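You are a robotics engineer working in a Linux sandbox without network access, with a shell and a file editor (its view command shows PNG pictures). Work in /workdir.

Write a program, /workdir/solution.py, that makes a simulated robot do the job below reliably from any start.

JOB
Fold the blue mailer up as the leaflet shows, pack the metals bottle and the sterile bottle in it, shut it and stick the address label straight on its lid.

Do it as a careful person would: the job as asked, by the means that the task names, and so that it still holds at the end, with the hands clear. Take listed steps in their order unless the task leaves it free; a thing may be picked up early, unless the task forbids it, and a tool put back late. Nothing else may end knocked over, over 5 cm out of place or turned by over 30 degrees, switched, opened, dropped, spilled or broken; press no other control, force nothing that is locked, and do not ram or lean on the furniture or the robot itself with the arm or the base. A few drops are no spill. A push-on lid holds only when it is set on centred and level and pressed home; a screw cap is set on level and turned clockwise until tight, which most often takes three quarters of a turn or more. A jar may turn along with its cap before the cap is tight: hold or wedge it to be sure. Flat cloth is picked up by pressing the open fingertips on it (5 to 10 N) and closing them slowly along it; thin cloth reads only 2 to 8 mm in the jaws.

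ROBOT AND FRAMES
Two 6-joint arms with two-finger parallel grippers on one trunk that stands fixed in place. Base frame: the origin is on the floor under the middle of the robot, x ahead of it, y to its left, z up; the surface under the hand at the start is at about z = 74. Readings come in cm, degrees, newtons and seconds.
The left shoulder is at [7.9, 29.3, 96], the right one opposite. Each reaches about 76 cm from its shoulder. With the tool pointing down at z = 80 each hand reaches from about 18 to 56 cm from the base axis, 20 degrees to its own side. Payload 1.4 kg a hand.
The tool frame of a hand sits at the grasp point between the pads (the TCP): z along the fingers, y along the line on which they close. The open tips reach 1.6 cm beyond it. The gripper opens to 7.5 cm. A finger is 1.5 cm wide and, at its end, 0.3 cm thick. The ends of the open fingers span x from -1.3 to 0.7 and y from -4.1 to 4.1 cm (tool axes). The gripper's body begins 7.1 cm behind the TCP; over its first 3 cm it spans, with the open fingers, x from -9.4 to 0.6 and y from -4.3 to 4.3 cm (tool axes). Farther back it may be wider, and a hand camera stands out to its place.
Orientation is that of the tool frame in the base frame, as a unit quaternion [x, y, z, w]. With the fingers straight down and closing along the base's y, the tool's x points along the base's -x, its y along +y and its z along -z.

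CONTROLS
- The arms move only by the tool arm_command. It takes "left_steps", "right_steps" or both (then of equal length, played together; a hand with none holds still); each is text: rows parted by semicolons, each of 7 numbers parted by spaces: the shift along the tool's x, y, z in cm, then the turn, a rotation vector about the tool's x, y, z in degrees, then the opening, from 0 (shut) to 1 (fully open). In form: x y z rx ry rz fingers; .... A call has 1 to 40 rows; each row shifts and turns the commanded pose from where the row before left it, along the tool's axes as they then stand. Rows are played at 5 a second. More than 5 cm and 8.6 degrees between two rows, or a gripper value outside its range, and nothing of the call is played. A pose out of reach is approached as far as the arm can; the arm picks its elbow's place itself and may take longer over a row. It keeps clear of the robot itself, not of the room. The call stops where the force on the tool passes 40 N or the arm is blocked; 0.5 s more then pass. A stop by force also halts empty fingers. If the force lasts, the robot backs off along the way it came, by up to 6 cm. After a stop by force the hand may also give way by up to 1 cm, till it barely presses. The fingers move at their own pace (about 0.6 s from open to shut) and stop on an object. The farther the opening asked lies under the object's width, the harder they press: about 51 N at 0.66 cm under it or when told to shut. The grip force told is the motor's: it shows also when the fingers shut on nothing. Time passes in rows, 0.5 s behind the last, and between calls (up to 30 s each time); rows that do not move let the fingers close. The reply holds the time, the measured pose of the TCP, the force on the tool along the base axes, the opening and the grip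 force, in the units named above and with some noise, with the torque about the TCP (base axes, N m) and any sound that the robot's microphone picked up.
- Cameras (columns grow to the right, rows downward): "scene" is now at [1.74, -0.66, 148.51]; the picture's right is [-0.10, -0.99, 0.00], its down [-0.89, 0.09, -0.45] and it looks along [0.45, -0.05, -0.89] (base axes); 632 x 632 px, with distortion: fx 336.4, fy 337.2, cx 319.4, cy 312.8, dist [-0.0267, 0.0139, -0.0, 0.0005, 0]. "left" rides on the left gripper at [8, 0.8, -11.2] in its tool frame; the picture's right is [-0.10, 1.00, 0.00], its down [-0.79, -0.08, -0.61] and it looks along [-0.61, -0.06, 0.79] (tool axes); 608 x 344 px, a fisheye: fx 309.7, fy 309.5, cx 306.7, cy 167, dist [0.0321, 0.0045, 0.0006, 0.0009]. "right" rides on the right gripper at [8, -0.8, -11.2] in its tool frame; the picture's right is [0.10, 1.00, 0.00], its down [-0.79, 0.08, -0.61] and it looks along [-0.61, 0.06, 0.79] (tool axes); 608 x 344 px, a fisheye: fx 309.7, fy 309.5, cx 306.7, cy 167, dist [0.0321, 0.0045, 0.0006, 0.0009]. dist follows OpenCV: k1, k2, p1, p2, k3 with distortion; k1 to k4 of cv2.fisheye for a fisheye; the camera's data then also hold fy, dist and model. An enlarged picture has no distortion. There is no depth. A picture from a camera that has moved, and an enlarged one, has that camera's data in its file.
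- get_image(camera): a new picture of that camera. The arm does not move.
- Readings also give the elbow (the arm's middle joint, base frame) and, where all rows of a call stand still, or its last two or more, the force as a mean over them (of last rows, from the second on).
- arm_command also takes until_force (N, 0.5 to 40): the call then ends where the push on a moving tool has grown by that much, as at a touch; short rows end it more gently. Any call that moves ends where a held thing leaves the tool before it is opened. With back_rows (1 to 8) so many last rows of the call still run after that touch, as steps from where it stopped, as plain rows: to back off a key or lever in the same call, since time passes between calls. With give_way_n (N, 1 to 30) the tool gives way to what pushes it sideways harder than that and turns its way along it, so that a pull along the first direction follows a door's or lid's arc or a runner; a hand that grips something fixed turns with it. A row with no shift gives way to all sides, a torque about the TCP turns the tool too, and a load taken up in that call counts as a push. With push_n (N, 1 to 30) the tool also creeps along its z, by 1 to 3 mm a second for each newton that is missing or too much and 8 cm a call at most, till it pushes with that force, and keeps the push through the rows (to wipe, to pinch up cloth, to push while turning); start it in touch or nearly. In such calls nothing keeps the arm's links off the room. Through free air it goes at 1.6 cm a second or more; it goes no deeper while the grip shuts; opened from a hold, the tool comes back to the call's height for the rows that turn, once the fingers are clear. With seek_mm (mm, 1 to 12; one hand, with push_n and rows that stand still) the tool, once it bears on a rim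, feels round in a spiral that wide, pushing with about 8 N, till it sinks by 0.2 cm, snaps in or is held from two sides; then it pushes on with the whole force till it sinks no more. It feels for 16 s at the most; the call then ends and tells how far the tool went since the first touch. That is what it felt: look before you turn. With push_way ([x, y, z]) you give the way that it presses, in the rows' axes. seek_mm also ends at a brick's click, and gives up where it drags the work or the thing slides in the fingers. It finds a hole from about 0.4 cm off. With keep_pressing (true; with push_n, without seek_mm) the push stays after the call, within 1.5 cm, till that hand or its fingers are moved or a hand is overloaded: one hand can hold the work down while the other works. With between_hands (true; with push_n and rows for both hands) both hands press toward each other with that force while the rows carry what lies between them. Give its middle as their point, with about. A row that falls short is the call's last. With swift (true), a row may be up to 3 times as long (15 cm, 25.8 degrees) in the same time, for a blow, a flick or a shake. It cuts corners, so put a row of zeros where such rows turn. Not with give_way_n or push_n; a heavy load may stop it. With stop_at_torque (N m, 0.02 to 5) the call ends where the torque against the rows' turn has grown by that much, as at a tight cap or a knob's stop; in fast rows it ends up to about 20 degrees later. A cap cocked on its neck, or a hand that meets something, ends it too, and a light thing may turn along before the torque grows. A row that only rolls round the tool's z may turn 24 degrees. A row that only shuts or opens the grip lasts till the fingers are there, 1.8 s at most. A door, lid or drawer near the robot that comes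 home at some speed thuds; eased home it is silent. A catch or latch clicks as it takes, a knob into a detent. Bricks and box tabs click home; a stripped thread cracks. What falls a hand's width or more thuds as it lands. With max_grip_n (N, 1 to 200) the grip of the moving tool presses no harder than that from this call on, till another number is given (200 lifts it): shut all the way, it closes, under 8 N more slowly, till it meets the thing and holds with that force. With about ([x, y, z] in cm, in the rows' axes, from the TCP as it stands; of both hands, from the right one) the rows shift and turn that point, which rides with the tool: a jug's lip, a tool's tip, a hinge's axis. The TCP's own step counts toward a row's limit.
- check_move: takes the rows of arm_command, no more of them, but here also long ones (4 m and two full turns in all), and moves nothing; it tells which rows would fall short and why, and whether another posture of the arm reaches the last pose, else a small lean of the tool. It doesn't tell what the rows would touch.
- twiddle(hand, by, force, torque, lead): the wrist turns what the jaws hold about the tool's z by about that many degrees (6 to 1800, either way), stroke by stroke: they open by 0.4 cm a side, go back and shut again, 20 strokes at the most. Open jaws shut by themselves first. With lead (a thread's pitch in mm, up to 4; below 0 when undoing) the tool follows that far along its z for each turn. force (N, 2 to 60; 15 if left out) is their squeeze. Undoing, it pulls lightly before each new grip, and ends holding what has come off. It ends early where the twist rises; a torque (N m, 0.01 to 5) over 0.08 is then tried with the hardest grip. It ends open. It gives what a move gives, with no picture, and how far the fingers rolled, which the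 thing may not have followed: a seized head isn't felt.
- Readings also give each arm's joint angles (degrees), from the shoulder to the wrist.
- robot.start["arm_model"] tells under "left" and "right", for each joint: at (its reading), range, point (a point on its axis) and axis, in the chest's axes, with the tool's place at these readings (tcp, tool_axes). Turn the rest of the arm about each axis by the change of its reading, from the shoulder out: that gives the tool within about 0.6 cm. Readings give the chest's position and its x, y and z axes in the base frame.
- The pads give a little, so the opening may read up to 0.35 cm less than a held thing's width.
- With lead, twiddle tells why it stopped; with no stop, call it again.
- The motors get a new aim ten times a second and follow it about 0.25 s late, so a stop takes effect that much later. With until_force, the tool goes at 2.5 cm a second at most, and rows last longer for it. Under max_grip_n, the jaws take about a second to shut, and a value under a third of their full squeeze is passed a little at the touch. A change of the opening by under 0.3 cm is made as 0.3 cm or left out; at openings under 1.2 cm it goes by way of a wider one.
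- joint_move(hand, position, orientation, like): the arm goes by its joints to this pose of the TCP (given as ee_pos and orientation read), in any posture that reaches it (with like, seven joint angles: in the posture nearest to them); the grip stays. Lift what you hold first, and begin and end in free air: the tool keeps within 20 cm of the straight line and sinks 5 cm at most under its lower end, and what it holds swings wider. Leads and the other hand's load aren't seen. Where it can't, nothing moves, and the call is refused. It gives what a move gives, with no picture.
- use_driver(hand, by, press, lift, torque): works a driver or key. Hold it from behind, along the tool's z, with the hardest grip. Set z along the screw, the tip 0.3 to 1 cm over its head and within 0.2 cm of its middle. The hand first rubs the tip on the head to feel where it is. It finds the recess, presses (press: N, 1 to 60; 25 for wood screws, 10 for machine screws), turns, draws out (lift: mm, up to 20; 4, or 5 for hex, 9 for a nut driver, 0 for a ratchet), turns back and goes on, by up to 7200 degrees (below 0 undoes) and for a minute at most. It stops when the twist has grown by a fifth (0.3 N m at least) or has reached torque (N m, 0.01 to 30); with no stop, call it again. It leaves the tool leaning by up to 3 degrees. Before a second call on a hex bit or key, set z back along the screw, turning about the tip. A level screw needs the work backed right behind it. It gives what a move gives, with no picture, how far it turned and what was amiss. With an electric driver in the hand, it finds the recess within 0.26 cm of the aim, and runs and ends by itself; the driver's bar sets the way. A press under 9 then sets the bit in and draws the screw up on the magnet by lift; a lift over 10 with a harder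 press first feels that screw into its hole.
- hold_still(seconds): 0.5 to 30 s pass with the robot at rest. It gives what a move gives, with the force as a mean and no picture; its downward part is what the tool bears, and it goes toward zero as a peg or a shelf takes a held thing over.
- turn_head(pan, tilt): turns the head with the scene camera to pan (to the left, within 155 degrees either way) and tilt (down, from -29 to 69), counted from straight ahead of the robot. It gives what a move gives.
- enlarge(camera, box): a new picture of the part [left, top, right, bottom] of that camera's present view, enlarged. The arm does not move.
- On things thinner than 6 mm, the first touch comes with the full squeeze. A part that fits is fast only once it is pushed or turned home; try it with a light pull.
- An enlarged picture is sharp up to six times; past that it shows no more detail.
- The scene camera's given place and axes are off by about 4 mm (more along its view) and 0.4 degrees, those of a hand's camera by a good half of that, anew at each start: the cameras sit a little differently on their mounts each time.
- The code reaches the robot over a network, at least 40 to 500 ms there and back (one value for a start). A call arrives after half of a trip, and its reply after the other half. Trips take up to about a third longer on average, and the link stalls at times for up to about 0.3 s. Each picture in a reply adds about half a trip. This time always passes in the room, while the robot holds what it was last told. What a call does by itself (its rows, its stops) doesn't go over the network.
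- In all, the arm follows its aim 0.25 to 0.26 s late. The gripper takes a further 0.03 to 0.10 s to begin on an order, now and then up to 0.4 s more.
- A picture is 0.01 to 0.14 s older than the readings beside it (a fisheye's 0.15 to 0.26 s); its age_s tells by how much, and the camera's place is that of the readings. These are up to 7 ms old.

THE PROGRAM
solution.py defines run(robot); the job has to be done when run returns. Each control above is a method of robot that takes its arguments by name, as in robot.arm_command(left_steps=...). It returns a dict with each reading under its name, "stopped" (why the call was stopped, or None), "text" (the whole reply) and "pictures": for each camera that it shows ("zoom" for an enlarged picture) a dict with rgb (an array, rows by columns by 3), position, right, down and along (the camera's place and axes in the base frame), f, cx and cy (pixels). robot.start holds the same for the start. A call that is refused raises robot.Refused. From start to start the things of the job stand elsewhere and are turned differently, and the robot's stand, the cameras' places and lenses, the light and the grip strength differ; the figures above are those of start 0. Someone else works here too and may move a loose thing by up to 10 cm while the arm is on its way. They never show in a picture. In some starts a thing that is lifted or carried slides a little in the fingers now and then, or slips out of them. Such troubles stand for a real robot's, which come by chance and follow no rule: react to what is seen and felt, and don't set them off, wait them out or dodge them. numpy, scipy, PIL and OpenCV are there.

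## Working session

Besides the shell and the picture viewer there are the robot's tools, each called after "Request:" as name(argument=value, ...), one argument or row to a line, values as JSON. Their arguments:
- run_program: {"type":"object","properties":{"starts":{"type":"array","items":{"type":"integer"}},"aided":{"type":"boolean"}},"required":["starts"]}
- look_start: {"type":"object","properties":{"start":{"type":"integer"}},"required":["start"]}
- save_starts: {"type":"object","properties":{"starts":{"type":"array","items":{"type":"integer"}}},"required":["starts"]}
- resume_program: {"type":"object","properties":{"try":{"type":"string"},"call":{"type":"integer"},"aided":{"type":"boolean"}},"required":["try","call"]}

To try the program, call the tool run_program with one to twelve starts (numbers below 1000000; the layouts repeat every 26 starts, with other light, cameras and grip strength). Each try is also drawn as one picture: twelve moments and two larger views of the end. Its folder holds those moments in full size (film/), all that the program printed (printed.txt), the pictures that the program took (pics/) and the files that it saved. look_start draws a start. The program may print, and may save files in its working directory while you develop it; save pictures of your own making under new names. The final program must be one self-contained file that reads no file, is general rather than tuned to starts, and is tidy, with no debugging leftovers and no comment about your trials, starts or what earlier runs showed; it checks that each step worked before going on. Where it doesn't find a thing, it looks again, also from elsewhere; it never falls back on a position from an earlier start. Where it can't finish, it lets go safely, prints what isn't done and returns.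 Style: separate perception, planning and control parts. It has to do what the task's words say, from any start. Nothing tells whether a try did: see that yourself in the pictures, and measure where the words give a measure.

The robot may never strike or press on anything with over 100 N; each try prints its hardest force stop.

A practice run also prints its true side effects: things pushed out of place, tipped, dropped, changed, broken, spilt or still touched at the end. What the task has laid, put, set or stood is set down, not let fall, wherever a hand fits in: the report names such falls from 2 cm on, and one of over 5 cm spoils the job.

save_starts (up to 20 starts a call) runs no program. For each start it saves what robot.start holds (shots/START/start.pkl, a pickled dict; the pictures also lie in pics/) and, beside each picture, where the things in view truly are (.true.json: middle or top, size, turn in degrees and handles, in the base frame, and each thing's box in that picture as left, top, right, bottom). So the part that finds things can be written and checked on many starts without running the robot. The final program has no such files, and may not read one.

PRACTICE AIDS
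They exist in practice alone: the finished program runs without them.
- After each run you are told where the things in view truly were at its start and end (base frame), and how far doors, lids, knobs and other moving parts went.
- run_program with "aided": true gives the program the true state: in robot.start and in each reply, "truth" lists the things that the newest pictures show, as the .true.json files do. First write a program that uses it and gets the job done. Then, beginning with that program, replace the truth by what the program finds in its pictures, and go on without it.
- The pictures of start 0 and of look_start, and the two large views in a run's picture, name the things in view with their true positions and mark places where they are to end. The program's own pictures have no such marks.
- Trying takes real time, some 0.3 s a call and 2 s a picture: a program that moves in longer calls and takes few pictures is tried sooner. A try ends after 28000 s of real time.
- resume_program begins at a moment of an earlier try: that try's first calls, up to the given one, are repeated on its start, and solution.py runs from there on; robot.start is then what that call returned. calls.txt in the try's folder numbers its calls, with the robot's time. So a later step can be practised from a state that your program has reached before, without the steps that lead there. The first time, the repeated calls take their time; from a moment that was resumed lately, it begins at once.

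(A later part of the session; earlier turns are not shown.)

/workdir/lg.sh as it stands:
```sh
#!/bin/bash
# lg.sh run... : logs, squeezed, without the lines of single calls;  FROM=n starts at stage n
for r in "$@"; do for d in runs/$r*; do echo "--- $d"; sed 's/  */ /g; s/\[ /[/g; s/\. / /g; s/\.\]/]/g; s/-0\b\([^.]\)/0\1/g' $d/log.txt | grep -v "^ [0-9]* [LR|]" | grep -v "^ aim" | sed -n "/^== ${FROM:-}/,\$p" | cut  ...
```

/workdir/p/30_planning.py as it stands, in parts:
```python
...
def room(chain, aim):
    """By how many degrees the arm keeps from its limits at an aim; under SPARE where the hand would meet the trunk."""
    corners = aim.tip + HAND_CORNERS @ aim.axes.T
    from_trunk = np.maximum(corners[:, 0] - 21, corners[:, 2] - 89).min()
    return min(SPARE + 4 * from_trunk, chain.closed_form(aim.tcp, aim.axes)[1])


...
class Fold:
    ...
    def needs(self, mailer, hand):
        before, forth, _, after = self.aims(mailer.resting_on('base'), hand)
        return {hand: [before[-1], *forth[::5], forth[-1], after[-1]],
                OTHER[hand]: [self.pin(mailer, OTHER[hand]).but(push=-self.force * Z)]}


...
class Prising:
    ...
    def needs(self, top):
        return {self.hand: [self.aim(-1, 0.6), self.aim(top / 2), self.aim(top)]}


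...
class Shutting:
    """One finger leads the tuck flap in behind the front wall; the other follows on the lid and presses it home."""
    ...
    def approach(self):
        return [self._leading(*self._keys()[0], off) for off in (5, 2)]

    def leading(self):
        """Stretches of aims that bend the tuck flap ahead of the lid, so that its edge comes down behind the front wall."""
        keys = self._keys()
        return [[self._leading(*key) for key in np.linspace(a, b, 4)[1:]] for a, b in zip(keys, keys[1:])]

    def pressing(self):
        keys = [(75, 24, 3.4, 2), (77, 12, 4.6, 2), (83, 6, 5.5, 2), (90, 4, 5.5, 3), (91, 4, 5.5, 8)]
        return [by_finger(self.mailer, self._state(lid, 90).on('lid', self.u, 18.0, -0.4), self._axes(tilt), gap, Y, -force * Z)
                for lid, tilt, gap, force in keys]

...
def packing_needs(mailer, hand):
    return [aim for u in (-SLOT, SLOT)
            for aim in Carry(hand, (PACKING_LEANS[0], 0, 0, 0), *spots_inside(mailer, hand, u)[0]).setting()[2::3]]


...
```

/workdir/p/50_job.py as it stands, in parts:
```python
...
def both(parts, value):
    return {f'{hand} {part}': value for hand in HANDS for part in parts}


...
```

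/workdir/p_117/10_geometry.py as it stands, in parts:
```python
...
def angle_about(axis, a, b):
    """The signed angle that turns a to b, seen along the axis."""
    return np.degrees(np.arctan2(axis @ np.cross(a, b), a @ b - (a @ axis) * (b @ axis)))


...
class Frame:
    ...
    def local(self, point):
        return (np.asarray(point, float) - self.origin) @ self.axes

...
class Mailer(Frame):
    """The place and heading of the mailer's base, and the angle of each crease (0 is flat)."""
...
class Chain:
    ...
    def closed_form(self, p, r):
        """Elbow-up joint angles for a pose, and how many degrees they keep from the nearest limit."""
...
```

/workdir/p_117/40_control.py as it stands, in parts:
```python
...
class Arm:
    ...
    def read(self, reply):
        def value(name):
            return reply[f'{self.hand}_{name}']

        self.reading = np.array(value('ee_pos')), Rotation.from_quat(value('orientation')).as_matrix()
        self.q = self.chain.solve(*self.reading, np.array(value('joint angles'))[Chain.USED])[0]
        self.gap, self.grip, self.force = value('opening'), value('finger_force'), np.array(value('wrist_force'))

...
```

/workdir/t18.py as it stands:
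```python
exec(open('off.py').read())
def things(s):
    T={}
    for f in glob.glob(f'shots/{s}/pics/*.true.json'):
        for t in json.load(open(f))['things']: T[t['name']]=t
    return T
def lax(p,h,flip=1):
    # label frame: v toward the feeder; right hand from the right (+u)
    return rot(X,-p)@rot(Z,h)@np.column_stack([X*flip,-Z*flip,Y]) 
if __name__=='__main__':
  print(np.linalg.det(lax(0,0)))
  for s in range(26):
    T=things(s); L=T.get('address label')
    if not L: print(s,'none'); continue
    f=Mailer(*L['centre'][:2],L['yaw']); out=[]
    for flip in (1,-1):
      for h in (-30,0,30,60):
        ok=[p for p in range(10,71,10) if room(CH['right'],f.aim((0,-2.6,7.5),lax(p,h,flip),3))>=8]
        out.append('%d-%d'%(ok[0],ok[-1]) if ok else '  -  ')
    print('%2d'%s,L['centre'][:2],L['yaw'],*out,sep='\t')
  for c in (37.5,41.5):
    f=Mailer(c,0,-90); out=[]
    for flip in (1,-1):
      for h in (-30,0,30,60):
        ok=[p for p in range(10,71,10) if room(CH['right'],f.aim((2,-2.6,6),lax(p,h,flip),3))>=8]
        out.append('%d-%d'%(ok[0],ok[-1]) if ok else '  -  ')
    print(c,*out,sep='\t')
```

Request:
resume_program(
  try="117_start0",
  call=702,
  aided=true,
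)

```text
start 0: the program ran to its end; ended at 1518 s after 79 calls; force stops 1, the hardest at 40 N; side effects: none; picture: runs/118_start0/film.png
truly, at the start (base frame, cm): blue mailer middle [49.7, -5.7, 74.1], turned 129.0 degrees; metals bottle middle [36.6, 24.2, 75.7], turned 110.0 degrees; blue mailer inside top [49.4, -6.0, 74.2], turned 129.0 degrees; sterile bottle middle [46.5, 24.4, 75.7], turned -51.0 degrees; address label middle [41.4, -35.8, 81.5], turned -98.0 degrees; blue mailer right inner wall middle [38.6, 7.9, 74.1], turned to 0.0 degrees (shut 90.0, open 0.0); blue mailer tuck flap middle [31.9, -20.1, 74.1], turned to -0.0 degrees (shut 90.0, open 0.0); blue mailer right wall top middle [40.3, 5.8, 74.1], turned to 0.0 degrees (shut 90.0, open 0.0); blue mailer right lid wing middle [30.8, -7.4, 74.1], turned to 0.0 degrees (shut 90.0, open 0.0); blue mailer lid middle [37.6, -15.5, 74.1], turned to -0.0 degrees (shut 90.0, open 0.0); blue mailer right outer wall middle [42.1, 3.7, 74.1], turned to 0.0 degrees (shut 90.0, open 0.0); blue mailer right front ear middle [48.3, 8.1, 74.1], turned to -0.0 degrees (shut 90.0, open 0.0); blue mailer back wall middle [43.6, -10.7, 74.1], turned to -0.0 degrees (shut 90.0, open 0.0); blue mailer right back ear middle [36.4, -1.5, 74.1], turned to 0.0 degrees (shut 90.0, open 0.0); blue mailer left lid wing middle [44.1, -23.8, 74.1], turned to 0.0 degrees (shut 90.0, open 0.0); blue mailer left back ear middle [51.0, -19.6, 74.1], turned to 0.0 degrees (shut 90.0, open 0.0)
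truly, at the end (base frame, cm): blue mailer middle [49.4, -13.3, 74.1], turned -57.0 degrees; metals bottle middle [46.9, -10.7, 75.9], turned 123.0 degrees; sterile bottle middle [50.1, -15.5, 75.9], turned -58.0 degrees; address label middle [41.4, -35.8, 81.5], turned -98.0 degrees; blue mailer left lid wing middle [44.7, -6.4, 80.9], turned to 103.1 degrees (shut 90.0, open 0.0); blue mailer left wall top middle [44.3, -5.4, 79.1], turned to 94.5 degrees (shut 90.0, open 0.0); label feeder middle [45.7, -36.3, 77.7], turned -98.0 degrees; blue mailer left outer wall middle [44.2, -5.2, 76.6], turned to 89.5 degrees (shut 90.0, open 0.0); blue mailer left inner wall middle [44.4, -5.7, 76.6], turned to 84.7 degrees (shut 90.0, open 0.0); blue mailer tuck flap middle [45.0, -16.2, 84.9], turned to 48.0 degrees (shut 90.0, open 0.0); blue mailer lid middle [50.3, -12.7, 82.2], turned to 51.8 degrees (shut 90.0, open 0.0); blue mailer back wall middle [53.8, -10.4, 76.6], turned to 91.2 degrees (shut 90.0, open 0.0); blue mailer front wall middle [45.0, -16.2, 76.6], turned to 90.7 degrees (shut 90.0, open 0.0); blue mailer right lid wing middle [53.9, -20.6, 80.9], turned to 95.1 degrees (shut 90.0, open 0.0); blue mailer right wall top middle [54.5, -21.2, 79.1], turned to 84.5 degrees (shut 90.0, open 0.0); blue mailer right outer wall middle [54.6, -21.3, 76.6], turned to 89.5 degrees (shut 90.0, open 0.0)
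truly, parts that move: blue mailer right inner wall turns from 90 (shut) to 0 (open) degrees: 0 at the start, 0 to 125.4 on the way, 94.6 at the end; blue mailer tuck flap turns from 90 (shut) to 0 (open) degrees: -0 at the start, -1.3 to 104.6 on the way, 48 at the end; blue mailer right wall top turns from 90 (shut) to 0 (open) degrees: 0 at the start, 0 to 87.5 on the way, 84.5 at the end; blue mailer right lid wing turns from 90 (shut) to 0 (open) degrees: 0 at the start, 0 to 172 on the way, 95.1 at the end; blue mailer lid turns from 90 (shut) to 0 (open) degrees: -0 at the start, -3.6 to 87.2 on the way, 51.8 at the end; blue mailer right outer wall turns from 90 (shut) to 0 (open) degrees: 0 at the start, 0 to 90.6 on the way, 89.5 at the end; blue mailer right front ear turns from 90 (shut) to 0 (open) degrees: -0 at the start, -9.2 to 154.8 on the way, 89.5 at the end; blue mailer back wall turns from 90 (shut) to 0 (open) degrees: -0 at the start, -0.8 to 158.1 on the way, 91.2 at the end
GAVE UP 8 shutting the lid #781 the lid does not stay shut
```

```bash
cd /workdir && ./lg.sh 118_start0; sed 's/  */ /g; s/\[ /[/g; s/\. / /g; s/\.\]/]/g; s/ \]/]/g' runs/118_start0/log.txt | sed -n 1,60p | cut -c1-170
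```

```text
--- runs/118_start0
== 8 shutting the lid
 side#709 lid=-1(2) tuck=48(51)
 tow#709-716 left -> [46 0 -88]
 look#718 (46.1 -0.2 -88)d[-0.6 -0.6]0 ov0.97 RBE=0(90) RW=95(106)
 RESET 725 right [0 4.1 -6.7 2.1 -0.2 -0.1]
 STOP 736 stopped in row 8 (right hand): the held thing left the tool; the commanded pose is now the measured one
 shut#718-743 right
 look#746 (45.2 -0.8 -80)d[-0.6 -0.5]0 ov0.96 lid=52? LW=103(87) RW=95(82)
 side#749 lid=52(52) tuck=48(45)
 LACK left 0.0 [39 3 83] 14.0 -1.4
 stray 0.30
 !tow#749-751: the mailer is no longer where it was
 !make_room#749-751: the mailer is no longer where it was
 look#756 (46.4 -6.4 -74)d[-0.6 -0.6]-1 ov0.96 lid=52 LW=103? RW=95(73)
 side#759 lid=52?(51) tuck=48(45)
 LACK left 0.0 [40 -4 83] 13.9 -1.5
 stray 0.23
 !tow#759-761: the mailer is no longer where it was
 !make_room#759-761: the mailer is no longer where it was
 look#767 (47.7 -10.8 -67)d[-0.7 -0.5]0 ov0.97 lid=52 LW=103 RW=95(64)
 side#770 lid=52(51) tuck=48(45)
 LACK left 0.0 [41 -9 83] 13.9 -1.5
 stray 0.11
 !tow#770-772: the mailer is no longer where it was
 !make_room#770-772: the mailer is no longer where it was
 look#778 (48.7 -13.9 -57)d[-0.7 -0.6]0 ov0.97 lid=52? LW=103(108) RW=95(37)
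 side#781 lid=52(51) tuck=48(45)
GAVE UP the lid does not stay shut
== 8 shutting the lid
 707 | [-0.6 0.5] 1 tuck=48
 aim [-22 0 17] push [0 0 0] q [-10 37 76 78 34 -100] lag [-0.6 -0.1 0.5 -0.4 -0.9 0.3] trim [0 0 0 0 0 0] off 0.2 1 12
 side#709 lid=-1(2) tuck=48(51)
 710 L[-4.7 -5.6 8.9]4.5/0 <27 F[-3 -4 1] | [-0.6 0.5] 1 tuck=48
 aim [-4.5 -5.3 8.7] push [0 0 0] q [26 31 96 39 63 -54] lag [-0.4 0.4 -0.1 -0.8 -0.7 -0.4] trim [0 0 0 0 0 0] off 0.9 1 13
 712 L[-4.3 -5.1 3.2]4.5/0 <28 F[-0 1 3] | [-0.6 0.5] 1 tuck=48?
 aim [-4.5 -5.3 2.7] push [0 0 0] q [26 38 100 27 62 -55] lag [-0.2 0.4 0.7 -0.8 -0.3 0.3] trim [0 0 0 0 0 0] off 1.4 1 6
 713 L[-4.3 -5.2 2.9]0.1/51 <28 F[0 0 4] | [-0.4 0.6] 1 tuck=48?
 aim [-4.5 -5.3 2.7] push [0 0 0] q [26 38 101 26 62 -54] lag [-0.2 0.3 -0.2 0.7 -0.2 -0.8] trim [0 0 0 0 0 0] off 1.3 2 5
 714 L[-2.7 -6.8 3]0.1/51 <28 F[-1 -0 2] | [1.2 -1] 1 tuck=48?
 aim [-2.8 -6.9 2.7] push [0 0 0] q [29 37 103 24 64 -51] lag [-0.3 0.2 0.3 -0.3 -0.4 -0.3] trim [0 0 0 0 0 0] off 1.5 2 6
 715 L[-4.3 -5.2 3.1]4.5/0 <27 F[-1 -0 -2] | [-0.4 0.7] 0 tuck=48?
 aim [-4.4 -5.2 3] push [0 0 0] q [30 36 103 24 64 -51] lag [-0.5 0.1 0.2 -0.2 -0.7 -0.3] trim [0 0 0 0 0 0] off 1.5 1 8
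 716 L[-4.4 -5.3 9.8]4.5/0 <27 F[0 0 -3] | [-0.4 0.7] 0 tuck=48
 aim [-4.4 -5.2 10] push [0 0 0] q [29 29 97 37 64 -51] lag [-0.2 0.1 -0.4 0.3 -0.5 0.1] trim [0 0 0 0 0 0] off 1.9 2 7
 tow#709-716 left -> [46 0 -88]
 717 | [-0.4 0.7] 0 tuck=48?
 aim [-26.4 -12.1 17] push [0 0 0] q [-4 1 115 55 67 -29] lag [-0.2 0.4 0.4 0.1 -0.6 -0.3] trim [0 0 0 0 0 0] off 0.6 1 10
 look#718 (46.1 -0.2 -88)d[-0.6 -0.6]-0 ov0.97 RBE=0(90) RW=95(106)
 719 L[-10.2 8.9 4.9]5.1/0 <59 F[-1 1 -0] | [-0.6 0.6] 0 tuck=48
 aim [-10.3 9 5.4] push [0 0 0] q [2 75 44 53 28 13] lag [-0.4 -0.2 -0.3 0.3 -1.2 -0.5] trim [0 0 0 0 0 0] off 1.4 2 16
 721 L[-2 5.8 3.2]5.1/0 <60 F[0 8 -2] | [-0.3 0.1] 0 tuck=48
 aim [-2.2 6 3.4] push [0 0 0] q [12 68 66 23 29 30] lag [-0.4 0 -0.5 0.6 -0.2 -0.4] trim [0 0 0 0 0 0] off 1.6 2 8
 722 L[-2 6.4 2.9]4.9/0 <60 F[1 -1 18] | [-0.3 0.1] 1 tuck=48?
 aim [-2.2 6 2.4] push [0 0 -16] q [11 70 65 22 31 29] lag [-0.1 0.3 0.4 0.7 0 0.5] trim [0 0 0 0 0 0] off 11.5 19 6
 723 L[-1.9 6.3 2.9]4.9/0 <60 F[-0 -1 17] | [-0.3 0.1] 1 tuck=48?
 aim [-2 6.4 2.9] push [0 0 -16] q [11 70 65 22 31 30] lag [-0.3 0.2 -0.2 0.3 -0.1 -0.4] trim [0 0 0 0 0 0] off 9.4 17 2
 724 L[-1.9 6.4 3]5.0/0 <60 F[-0 -1 17] | [-0.3 0.1] 1 tuck=48?
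 aim [-1.9 6.3 2.9] push [0 0 -16] q [11 70 65 22 31 30] lag [0 -0 0.2 -0.2 -0 0] trim [0 0 0 0 0 0] off 10.1 15 2
 725 L[-1.9 6.4 2.9]4.9/0 <60 F[-0 -2 17] | [-0.3 0.1] 1 tuck=48
 aim [-4.3 11.6 22.9] push [0 0 0] q [32 60 21 61 73 -57] lag [-0 4.1 -6.7 2.1 -0.2 -0.1] trim [0 0 0 0 0 0] off 1.9 2 19
 RESET 725 right [0 4.1 -6.7 2.1 -0.2 -0.1]
 727 L[-1.9 6.4 2.9]4.9/0 <60 F[1 -2 17] | [-0.3 0.1] 1 tuck=48
 aim [-4.3 8.4 20.3] push [0 0 0] q [34 63 18 68 75 -55] lag [-0.1 0.7 -2.1 0.9 -0.5 -0.2] trim [0 0 0 0 0 0] off 1.0 2 6
 728 L[-1.9 6.4 2.9]4.9/0 <60 F[-1 -1 18] | [-0.4 -0.3] 1 lid=14 tuck=60
 aim [-4.3 3.9 17.4] push [0 0.1 -0.7] q [36 47 54 53 73 -52] lag [0.1 0.4 -2.5 0.5 -0.6 0] trim [0 0 0 0 0 0] off 2.0 2 9
 729 L[-1.9 6.4 2.9]4.9/0 <60 F[-1 -1 18] R[-4.1 0.3 14.6]5.1/0 <30 F[2 -2 5] | [-0.5 -1.1] 5 lid=23 tuck=85
 aim [-4.3 0 13.9] push [-0 1.1 -1.7] q [36 49 55 57 68 -49] lag [0.2 0 1.6 -1.5 -0.2 -0.2] trim [0.1 0.2 -1.2 0.2 -0.3 0] off 3.1 4 11
 730 L[-1.9 6.5 2.9]5.0/0 <60 F[0 -1 16] R[-4.6 -1.7 11]4.5/1 <31 F[0 -3 4] | [-1.1 0.4] 1 lid=50 tuck=80
 aim [-4.3 -1.4 11.1] push [0 2.2 -1.9] q [36 52 58 55 64 -48] lag [-0 -0.7 0.7 -0.5 1.1 -0.8] trim [0.2 0.2 -0.4 -0.5 -0.4 -0] off 2.6 2 6
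 731 L[-1.9 6.6 2.9]5.0/0 <60 F[-1 -0 16] R[-4.5 -2.8 9.3]4.2/2 <31 F[-2 -0 2] | [-1.2 0.4] 1 lid=64 tuck=88
 aim [-4.3 -2.1 9.6] push [-0 3 -1.8] q [41 37 90 24 76 -49] lag [-0.5 -0.1 0.1 -1.2 0.8 0] trim [0.2 -0.1 -0.1 -0.8 0.1 -0.4] off 3.4 8 8
 732 L[-1.9 6.6 2.9]5.0/0 <60 F[1 0 16] R[-4.5 -3.6 7.7]3.8/2 <34 F[-2 -3 2] | [-1.2 0.4] 1 lid=74 tuck=91
 aim [-4.3 -2.3 8.4] push [-0 3.7 -1.6] q [45 33 108 1 85 -51] lag [-0.6 0.1 -0.3 -2 1.6 -0.4] trim [-0 -0.2 0 -1.4 0.5 -0.4] off 4.6 10 6
 733 L[-1.9 6.6 2.9]5.0/0 <60 F[0 3 16] R[-4.6 -4 6.7]3.5/3 <36 F[3 -10 9] | [-1.2 0.4] 1 lid=80 tuck=85
 aim [-4.3 -2.4 7.6] push [0 4.1 -1.4] q [47 33 115 -13 91 -54] lag [-0.9 0.2 -0.2 -3.1 1.7 -0.7] trim [-0.3 -0.1 -0.1 -2.4 1.4 -0.6] off 4.0 10 5
 734 L[-1.9 6.6 2.9]5.0/0 <60 F[0 4 14] R[-4.5 -4.1 6.7]3.5/2 <38 F[7 -18 14] | [-1.2 0.4] 1 lid=81 tuck=84
 aim [-4.3 -2.6 6.9] push [-0 4.2 -1.1] q [49 34 120 -23 95 -55] lag [-1.3 1.3 -0.9 -2.5 0.1 -0.8] trim [-0.7 -0 -0.2 -4 2.2 -1] off 4.5 11 5
 735 L[-2.1 7 2.9]5.0/0 <60 F[-0 2 17] R[-5.1 -3.8 5.7]3.8/3 <42 F[2 -13 8] | [-1.4 1.1] 2 lid=80 tuck=88
 aim [-4.3 -2.9 6.2] push [-0 4.1 -0.8] q [50 38 122 -32 96 -57] lag [-1 -0.5 -0.5 0.9 1.3 -0.2] trim [-1.2 0.6 -0.6 -5 2.3 -1.4] off 4.9 11 3
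 STOP 736 stopped in row 8 (right hand): the held thing left the tool; the commanded pose is now the measured one
 736 L[-1.9 7.3 3.6]5.0/0 <62 F[-1 1 1] R[-4.7 -3.2 6.3]3.4/2 <33 F[0 -1 1] | [-0.7 1.4] 2 lid=78 tuck=89
 aim [-4.3 -3.2 6.8] push [0 0 -2] q [43 37 103 5 82 -50] lag [-0.4 -0.8 -0.6 2.2 -0.3 0.9] trim [-1.2 0.4 -0.9 -4.6 2.9 -1.5] off 2.3 3 9
 737 L[-2 7.4 3]5.0/0 <61 F[1 2 15] R[-4.6 -3 6.2]3.4/2 <32 F[1 -7 3] | [-0.7 1.4] 2 lid=78 tuck=88
 aim [-1.9 6.3 2.9] push [0 0 -16] q [11 70 65 20 31 32] lag [0.5 -0.4 0.5 2.4 -0.4 -1.9] trim [0 0 0 0 0 0] off 10.3 15 3
 aim [-4.3 -3.2 6.8] push [0 0 -2] q [43 37 102 7 81 -50] lag [-0 -1.3 0.7 0.6 0.2 0.6] trim [-1.2 0.4 -0.9 -4.6 2.9 -1.5] off 2.1 3 3
 738 L[-2.1 7.4 2.9]5.0/0 <61 F[-1 1 18] R[-4.5 -2.6 6.4]4.7/1 <31 F[2 -8 1] | [-0.7 1.4] 2 lid=76 tuck=80
 aim [-4.3 -4 6.7] push [0 0 -2] q [40 41 91 20 75 -47] lag [0.4 -1.2 0.3 3 -1 0.5] trim [-1.2 0.4 -0.9 -4.6 2.9 -1.5] off 1.4 2 6
 739 L[-2.1 7.4 2.9]5.0/0 <60 F[-0 1 18] R[-4.4 -2.5 5.9]5.5/1 <31 F[3 -5 2] | [-0.7 1.4] 2 lid=80 tuck=66
```

```bash
cd /workdir && ls exp | tr '\n' ' '; echo; grep -l -i "tuck" exp/*.py | tr '\n' ' '; echo; for f in $(grep -l -E "lid[= :]+(8[6-9]|9[01])" runs/*/printed.txt runs/*/log.txt 2>/dev/null); do echo "$f: $(grep -E "lid[= :]+[0-9]" $f | tail -1 | cut -c1-200)"; done; ls runs/118_start0 runs/118_start0/film | tr '\n' ' ' | cut -c1-900
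```

```text
_r.py _s.py e1.py e10.py e11.py e12.py e13.py e2.py e3.py e4.py e5.py e6.py e7.py e8.py e9.py f1.py f2.py f3.py f4.py f5.py g0.py g1.py g2.py g3.py g4.py g5.py g6.py g7.py g8.py h1.py i1.py i2.py i3.py j1.py k1.py k2.py l0.py l1.py l2.py l3.py m1.py n1.py old_upright.py x1.py 
exp/_r.py exp/_s.py exp/k1.py exp/k2.py exp/l2.py exp/l3.py 
runs/074_start20/printed.txt: end#58 (40.0 1.0 -89)d[-0.2  0. ]-0 ov0.96 lid=91(49) LFE=0(90) LBE=0(90) LT=97(91) RFE=0(90) RBE=0(90) RT=96(91)
runs/078_start20/printed.txt: turned #22 [40.3, -3.8, 79.1] -87 0 lid=91
runs/107_start4/log.txt:  look#917 (41.3 5.9 -100)d[0.1 0.2]+0 ov0.95 lid=92?(70) LFE=0(90) LBE=0(90) LW=103(73) RBE=0(90) RW=93
runs/108_start4/log.txt:    872  L[-0.1 -2.3 12.2]0.7/0 F[ 1.  1. -2.] | [0. 0.] 0 lid=91
runs/117_start0/log.txt:  look#789 (35.4 -0.2 -74)d[-0.7 -0.5]-1 ov0.96 lid=55(103) tuck=38(90) LW=103(92)
runs/118_start0/log.txt:  side#781 lid=52(51) tuck=48(45)
runs/118_start0: calls.txt film film.png log.txt look0718.pkl look0746.pkl look0756.pkl look0767.pkl look0778.pkl pics printed.txt side0709.pkl side0749.pkl side0759.pkl side0770.pkl side0781.pkl solution.py state0709.json state0718.json state0746.json state0749.json state0756.json state0759.json state0767.json state0770.json state0778.json state0781.json  runs/118_start0/film: 00_0s.png 01_58s.png 02_95s.png 03_156s.png 04_254s.png 05_351s.png 06_550s.png 07_723s.png 08_893s.png 09_1102s.png 10_1291s.png 11_1518s.png 
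```

```bash
cd /workdir && for r in 073 074; do echo "-- $r"; cut -c1-150 runs/${r}_start20/printed.txt | sed 's/  */ /g' | tail -22; done; echo; grep -n -A28 "^== 8" runs/107_start4/log.txt | sed 's/  */ /g' | cut -c1-150 | tail -32
```

```text
-- 073
#5 (39.6 -0.1 -94)d[-0.2 -0. ]-1 ov0.96 front=0(87) back=0(88) LFE=0(90) LBE=0(90) LW=-12 RFE=0(90) RBE=0(90) RW=14
tuck L[-6.5 5.6 9.6]0.1 F[ 2. -0. 1.] R[ 3.6 2.8 14.6]0.0 F[-1. 3. 2.] #17 [39.7, -0.3, 74.2] -93.0 1 LW=-4 RW=14 tuck=118
wrapped L[-6.6 5.6 9.7]0.1 F[-1. -0. 2.] R[6.6 5.5 9.7]2.6 F[ 1. 3. -2.] #24 [39.8, -0.1, 74.2] -93.0 1 LW=-4 RW=151 tuck=61
pinched L[-6.6 5.7 9.7]0.1 F[ 0. -2. 1.] R[6.5 5.6 9.9]0.4 F[-2. -2. 2.] #25 [39.9, -0.1, 74.2] -93.0 1 LW=-4 RW=172 tuck=61
L free L[-16.9 5.8 9.5]6.0 F[ 1. -1. 0.] R[6.6 5.4 9.8]0.4 F[-2. -3. 2.] #27 [39.7, -0.2, 74.2] -93.0 1 LW=-9 RW=172 tuck=61
wrapped L[-6.6 5.2 9.4]2.6 F[-2. 3. -2.] R[6.9 5.2 9.8]0.4 F[ 1. -2. 2.] #33 [39.4, -0.6, 74.2] -92.0 0 LW=154 RW=172 tuck=61
end#41 (40.8 1.2 -91)d[-0.2 0. ]+0 ov0.93 tuck=61 LFE=0(90) LBE=0(90) LW=83 RFE=0(90) RBE=0(90) RT=96(92) RW=104(109)
-- 074
#5 (40.8 1.2 -91)d[-0.2 0. ]+0 ov0.93 front=0(87) back=0(89) tuck=61(65) LFE=0(90) LBE=0(90) LW=83 RFE=0(90) RBE=0(90) RT=96(91) RW=104
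backstop L[-2.1 6.2 3. ]5.0 F[ 3. 1. 12.] #15 [40.5, 1.1, 74.1] -90.0 0 LW=83 RW=104 tuck=61
2/2 e[-0.3 0.3 0.3] F[ 0. -0. 2.] #21 [40.0, 1.2, 74.1] -88.0 0 LW=83 lid=9 RW=104 tuck=67
4/4 e[-0.1 -0.3 0.2] F[-1. -1. 2.] #23 [39.6, 1.2, 74.1] -87.0 0 LW=83 lid=27 RW=103 tuck=78
6/6 e[-0. -0.2 0.1] F[-1. 2. 3.] #25 [39.9, 1.2, 74.1] -88.0 0 LW=83 lid=28 RW=103 tuck=94
7/8 e[-0. 0.5 0.5] F[4. 3. 2.] #27 [39.9, 1.2, 74.1] -88.0 0 LW=83 lid=32 RW=103 tuck=106
7/9 e[-0.2 0.6 0.8] F[4. 1. 2.] #29 [40.0, 1.4, 74.1] -89.0 0 LW=83 lid=33 RW=103 tuck=107
8/9 e[-0.2 0.5 0.7] F[2. 1. 3.] #31 [40.0, 1.4, 74.1] -89.0 0 LW=83 lid=34 RW=103 tuck=109
9/10 e[-0.2 0.3 0.3] F[3. 2. 2.] #33 [39.9, 1.4, 74.1] -89.0 0 LW=86 lid=39 RW=103 tuck=114
14/11 e[-0. -0.8 -1. ] F[2. 4. 2.] #35 [40.0, 1.3, 74.1] -89.0 0 LW=87 lid=57 RW=103 tuck=104
21/16 e[ 0.4 -0.5 -1. ] F[-1. -1. 3.] #37 [40.7, 1.0, 74.1] -90.0 0 LW=87 lid=70 RW=103 tuck=109
led L[-2.4 6.3 3. ]5.0 F[ 2. 1. 13.] R[-3.9 -3.2 7.1]3.8 F[ 1. -1. 3.] #37 [40.7, 1.0, 74.1] -90.0 0 LW=87 lid=70 RW=103 tuck=109
p L[-2.4 6.3 3. ]5.0 F[ 2. 1. 12.] R[-4.1 -3.3 7. ]3.5 F[-2. -1. 2.] #39 [40.7, 1.0, 74.1] -90.0 0 LW=87 lid=71 RW=103 tuck=109
p L[-2.4 6.2 3. ]5.0 F[ 2. 1. 14.] R[-4.2 -4.1 6.8]5.2 F[ 2. -2. 0.] #41 [40.4, 1.0, 74.1] -89.0 0 LW=87 lid=70 RW=103 tuck=102
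p L[-2.4 6.2 3. ]5.1 F[ 1. 2. 13.] R[-4.3 -4.3 7. ]5.5 F[ 4. -3. 2.] #43 [40.4, 1.1, 74.1] -89.0 0 LW=87 lid=70 RW=103 tuck=102
p L[-2.4 6.2 3. ]5.1 F[ 0. 2. 12.] R[-4.3 -4.6 6. ]5.5 F[ 3. -2. 2.] #45 [40.4, 1.1, 74.1] -89.0 0 LW=88 lid=82 RW=103 tuck=97
p L[-2.4 6.2 3. ]5.1 F[ 1. 1. 13.] R[-4.3 -4.8 5.1]5.5 F[ 2. -2. 3.] #47 [40.2, 1.0, 74.1] -89.0 0 LW=88 lid=91 RW=103 tuck=89
p L[-2.4 6.2 3. ]5.1 F[ 1. 2. 12.] R[-4.5 -4.6 5.3]5.5 F[ 0. -3. 9.] #49 [40.2, 1.0, 74.1] -89.0 0 LW=88 lid=91 RW=103 tuck=89
off L[-2.4 6.2 3. ]5.1 F[ 1. 1. 13.] R[-4.3 -4.9 10.9]5.5 F[-1. 0. -3.] #51 [40.2, 1.0, 74.1] -89.0 0 LW=88 lid=91 RW=103 tuck=89
end#58 (40.0 1.0 -89)d[-0.2 0. ]-0 ov0.96 lid=91(49) LFE=0(90) LBE=0(90) LT=97(91) RFE=0(90) RBE=0(90) RT=96(91)

1:== 8 shutting the lid
2- 806 R[10.3 9. 5.2]4.9/0 F[ 2. -6. 2.] | [ 0.4 -0. ] 0 LW=103 RW=93 tuck=56
3- 808 R[2. 5.9 3.3]4.9/0 F[-2. 6. -3.] | [ 0.3 -0.3] 0 LW=103 RW=93 tuck=56
4- 809 R[1.9 6.1 3. ]4.9/0 F[-3. 4. 18.] | [ 0.3 -0.3] 0 LW=103 RW=93 tuck=56
5- 810 R[1.8 6.2 3.1]5.0/0 F[ 0. 1. 15.] | [ 0.3 -0.3] 0 LW=103 RW=93 tuck=56
6- 811 R[1.8 6.2 3.1]5.0/0 F[-2. 0. 14.] | [ 0.3 -0.3] 0 LW=103 RW=93 tuck=56
7- 812 R[1.8 6.2 3.2]5.0/0 F[-1. 0. 13.] | [ 0.3 -0.3] 0 LW=103 RW=93 tuck=56
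8- 813 R[1.8 6.2 3.2]5.0/0 F[-2. 1. 13.] | [ 0.3 -0.3] 0 LW=103 RW=93 tuck=56
9- 814 R[1.8 6.2 3.2]5.0/0 F[-3. 1. 13.] | [ 0.3 -0.5] -1 LW=103 lid=12 RW=93 tuck=67
10- 815 L[ 4.3 -0.7 14.2]4.9/0 F[-1. -0. 1.] R[1.8 6.2 3.2]5.0/0 F[-1. 2. 12.] | [ 0.2 -1.2] -3 LW=103 lid=27 RW=93 tuck=76
11- 816 L[ 4.2 -2.5 11.6]4.9/0 F[-2. -5. 1.] R[1.8 6.2 3.2]5.0/0 F[-2. 2. 13.] | [ 0.2 -1.2] -3 LW=103 lid=43 RW=93 tuck=79
12- 817 L[ 4. -2.7 9.9]4.6/1 F[3. 4. 0.] R[1.8 6.2 3.2]5.0/0 F[-1. 1. 12.] | [ 0.2 -0.1] 1 LW=103 lid=50 RW=93 tuck=85
13- 818 L[ 4. -2.9 8.9]4.0/0 F[2. 1. 0.] R[1.8 6.2 3.2]5.0/0 F[-3. 1. 12.] | [ 0.2 -0.1] 1 LW=103 lid=57 RW=93 tuck=101
14- 819 L[ 4. -2.7 8.3]3.8/2 F[ 1. -1. 1.] R[1.8 6.2 3.2]5.0/0 F[-2. 1. 12.] | [ 0.2 -0.2] 1 LW=103 lid=61 RW=93 tuck=115
15- 820 L[ 4.2 -2.9 7.9]3.8/1 F[-2. -3. 2.] R[1.8 6.2 3.2]5.0/0 F[-2. 2. 12.] | [ 0.2 -0.2] 1 LW=103 lid=61 RW=93 tuck=115
16- 821 L[ 4.3 -3. 7.6]3.8/1 F[-2. -3. 4.] R[1.8 6.2 3.2]5.0/0 F[-2. 2. 13.] | [ 0.2 -0.2] 1 LW=103 lid=63 RW=93 tuck=115
17- 822 L[ 4.3 -3.1 7.1]3.8/1 F[-2. -3. 4.] R[1.8 6.2 3.2]5.0/0 F[-2. 2. 13.] | [ 0.2 -0.2] 1 LW=103 lid=67 RW=93 tuck=115
18- 823 L[ 4.3 -3.6 7.1]3.5/2 F[ 0. 0. -0.] R[1.8 6.2 3.2]5.0/0 F[-2. 1. 12.] | [ 0.1 -0.3] 0 LW=103 lid=69 RW=93 tuck=108
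19- 824 L[ 4.2 -4.2 7. ]5.2/1 F[-2. -3. 1.] R[1.8 6.2 3.2]5.0/0 F[-2. 3. 12.] | [ 0.1 -0.3] 0 LW=103 lid=68 RW=93 tuck=102
20- 825 L[ 4.3 -4.2 7. ]5.5/1 F[-1. -2. 2.] R[1.8 6.2 3.2]5.0/0 F[-1. 1. 12.] | [ 0.1 -0.4] 0 LW=103 lid=69 RW=93 tuck=102
21- 826 L[ 4.2 -5.1 5.8]5.5/1 F[-1. -2. 1.] R[1.8 6.2 3.2]5.0/0 F[-2. 1. 13.] | [-0.1 -0.9] -1 LW=103 lid=83 RW=93 tuck=96
22- 827 L[ 4.2 -5.2 5. ]5.5/0 F[-2. -4. 4.] R[1.8 6.2 3.2]5.0/0 F[-1. 1. 12.] | [-0.2 -1. ] -1 LW=103 lid=91 RW=93 tuck=89
23- 828 L[ 4.4 -5. 5.2]5.5/1 F[-0. -0. 12.] R[1.8 6.2 3.2]5.0/0 F[-2. 2. 13.] | [-0.2 -1. ] -1 LW=103 lid=91 RW=93 tuck=89
24- 829 L[ 4.1 -5.2 10.8]5.5/0 F[ 0. 0. -2.] R[1.8 6.2 3.2]5.0/0 F[-3. 2. 12.] | [-0.2 -1. ] -1 LW=103 lid=91 RW=93 tuck=88
25- 830 L[ 4.1 -5.3 10.8]5.5/0 F[-1. 0. -3.] R[9.6 9. 6.2]5.1/0 F[ 0. -6. 2.] | [-0.2 -1. ] -1 LW=103 lid=91 RW=93 tuck=88
26- shut#805-830 left
27- 831 R[9.6 9. 6.2]5.1/0 F[ 0. -7. 2.] | [-0.2 -1. ] -1 LW=103 lid=91 RW=93 tuck=88
28- 832 | [-0.2 -1. ] -1 LW=103 lid=91? RW=93 tuck=88
29- look#833 (43.3 6.4 -93)d[0. 0.1]-0 ov0.96 lid=91?(65) LFE=0(90) LBE=0(90) LW=103(92) RBE=0(90)
```

```bash
cd /workdir && cat > t50.py <<'EOF'
exec(open('t18.py').read().split('def lax')[0])
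BOX={'back':90,'front':90,'tuck':58,'left wing':95,'right wing':95}|both(['outer','front ear','back ear','top','inner'],90)
for x,y in ((37,0),(40,0),(43,0),(46,0),(40,6),(40,-6)):
    m=Mailer(x,y,-90,BOX); p=Shutting(m,'right')
    A=p.approach()+[a[-1] for a in p.leading()]+p.pressing()
    N=p.needs()['left']
    print(x,y,[round(room(CH['right'],a)) for a in A],'elb',[round(CH['right'].closed_form(a.tcp,a.axes)[0][2]) for a in A[:4]],'| stop',[round(room(CH['left'],a)) for a in N],'pack',[round(room(CH['left'],a)) for a in packing_needs(m,'left')])
for a in A: print(m.local(a.tip).round(1),round(a.gap,1),round(angle_about(X,-Z,a.axes[:,2]@m.axes)),(a.push@m.axes).round(1),CH['right'].closed_form(a.tcp,a.axes)[0].round())
print(CH['right'].limits.round().tolist())
EOF
python3 t50.py
```

```text
37 0 [34, 51, 54, 46, 44, 27, 17, 10, 2, -1, 18, 24, 26, 26, 26] elb [66, 82, 92, 94] | stop [32, 29] pack [-4, 14, -4, 14]
40 0 [19, 44, 53, 50, 51, 36, 23, 17, 13, 11, 26, 33, 37, 38, 38] elb [55, 73, 84, 86] | stop [31, 29] pack [8, 26, 8, 26]
43 0 [3, 29, 48, 46, 47, 48, 35, 29, 25, 23, 38, 45, 49, 50, 50] elb [37, 63, 76, 78] | stop [31, 29] pack [20, 38, 20, 38]
46 0 [-14, 13, 33, 35, 38, 60, 47, 41, 37, 35, 50, 57, 61, 62, 62] elb [14, 49, 65, 67] | stop [28, 13] pack [32, 50, 32, 50]
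40 6 [-5, 20, 38, 41, 44, 36, 23, 17, 13, 11, 26, 33, 37, 38, 38] elb [14, 55, 69, 71] | stop [29, 28] pack [8, 26, 8, 26]
40 -6 [39, 51, 55, 51, 52, 36, 23, 17, 13, 11, 26, 33, 37, 38, 38] elb [69, 85, 96, 97] | stop [35, 31] pack [8, 26, 8, 26]
[-4.3 10.3 23.2] 10.1 20 [0. 0. 0.] [ 31.  31.  69.  48.  74. -60.]
[-4.3  7.4 20.1] 7.2 20 [0. 0. 0.] [ 33.  25.  85.  37.  75. -58.]
[-4.3  3.2 16.9] 5.1 15 [ 0.   0.1 -0.7] [ 35.  21.  96.  33.  74. -54.]
[-4.3 -0.3 13.9] 5.0 5 [ 0.   0.5 -1. ] [ 36.  24.  97.  37.  69. -51.]
[-4.3 -1.8 11.1] 4.6 0 [ 0.   1.5 -1.5] [ 36.  27.  99.  36.  66. -50.]
[-4.3 -2.5  9.6] 4.2 18 [ 0.   2.6 -1.7] [ 41.  18. 120.   9.  78. -50.]
[-4.3 -2.7  8.4] 3.8 32 [ 0.   3.7 -1.6] [ 47.  16. 134. -13.  90. -52.]
[-4.3 -2.8  7.6] 3.6 41 [ 0.   4.1 -1.4] [ 50.  18. 141. -28.  96. -54.]
[-4.3 -3.   6.9] 3.6 46 [ 0.   4.2 -1.1] [ 52.  22. 144. -38. 100. -56.]
[-4.3 -3.2  6.2] 3.7 48 [ 0.   4.1 -0.8] [ 53.  25. 146. -45. 102. -57.]
[-4.3 -3.6  6.8] 3.4 24 [ 0.  0. -2.] [ 45.  19. 131.  -6.  84. -50.]
[-4.3 -4.4  6.7] 4.6 12 [ 0.  0. -2.] [ 42.  21. 122.   8.  75. -48.]
[-4.3 -5.   6.1] 5.5 6 [ 0.  0. -2.] [ 40.  24. 118.  14.  71. -47.]
[-4.3 -5.1  5.3] 5.5 4 [ 0.  0. -3.] [ 40.  26. 117.  15.  70. -47.]
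[-4.3 -5.1  5.2] 5.5 4 [ 0.  0. -8.] [ 40.  26. 117.  14.  70. -47.]
[[-148.0, 173.0], [-88.0, 118.0], [2.0, 175.0], [-88.0, 88.0], [2.0, 178.0], [-118.0, 118.0]]
```

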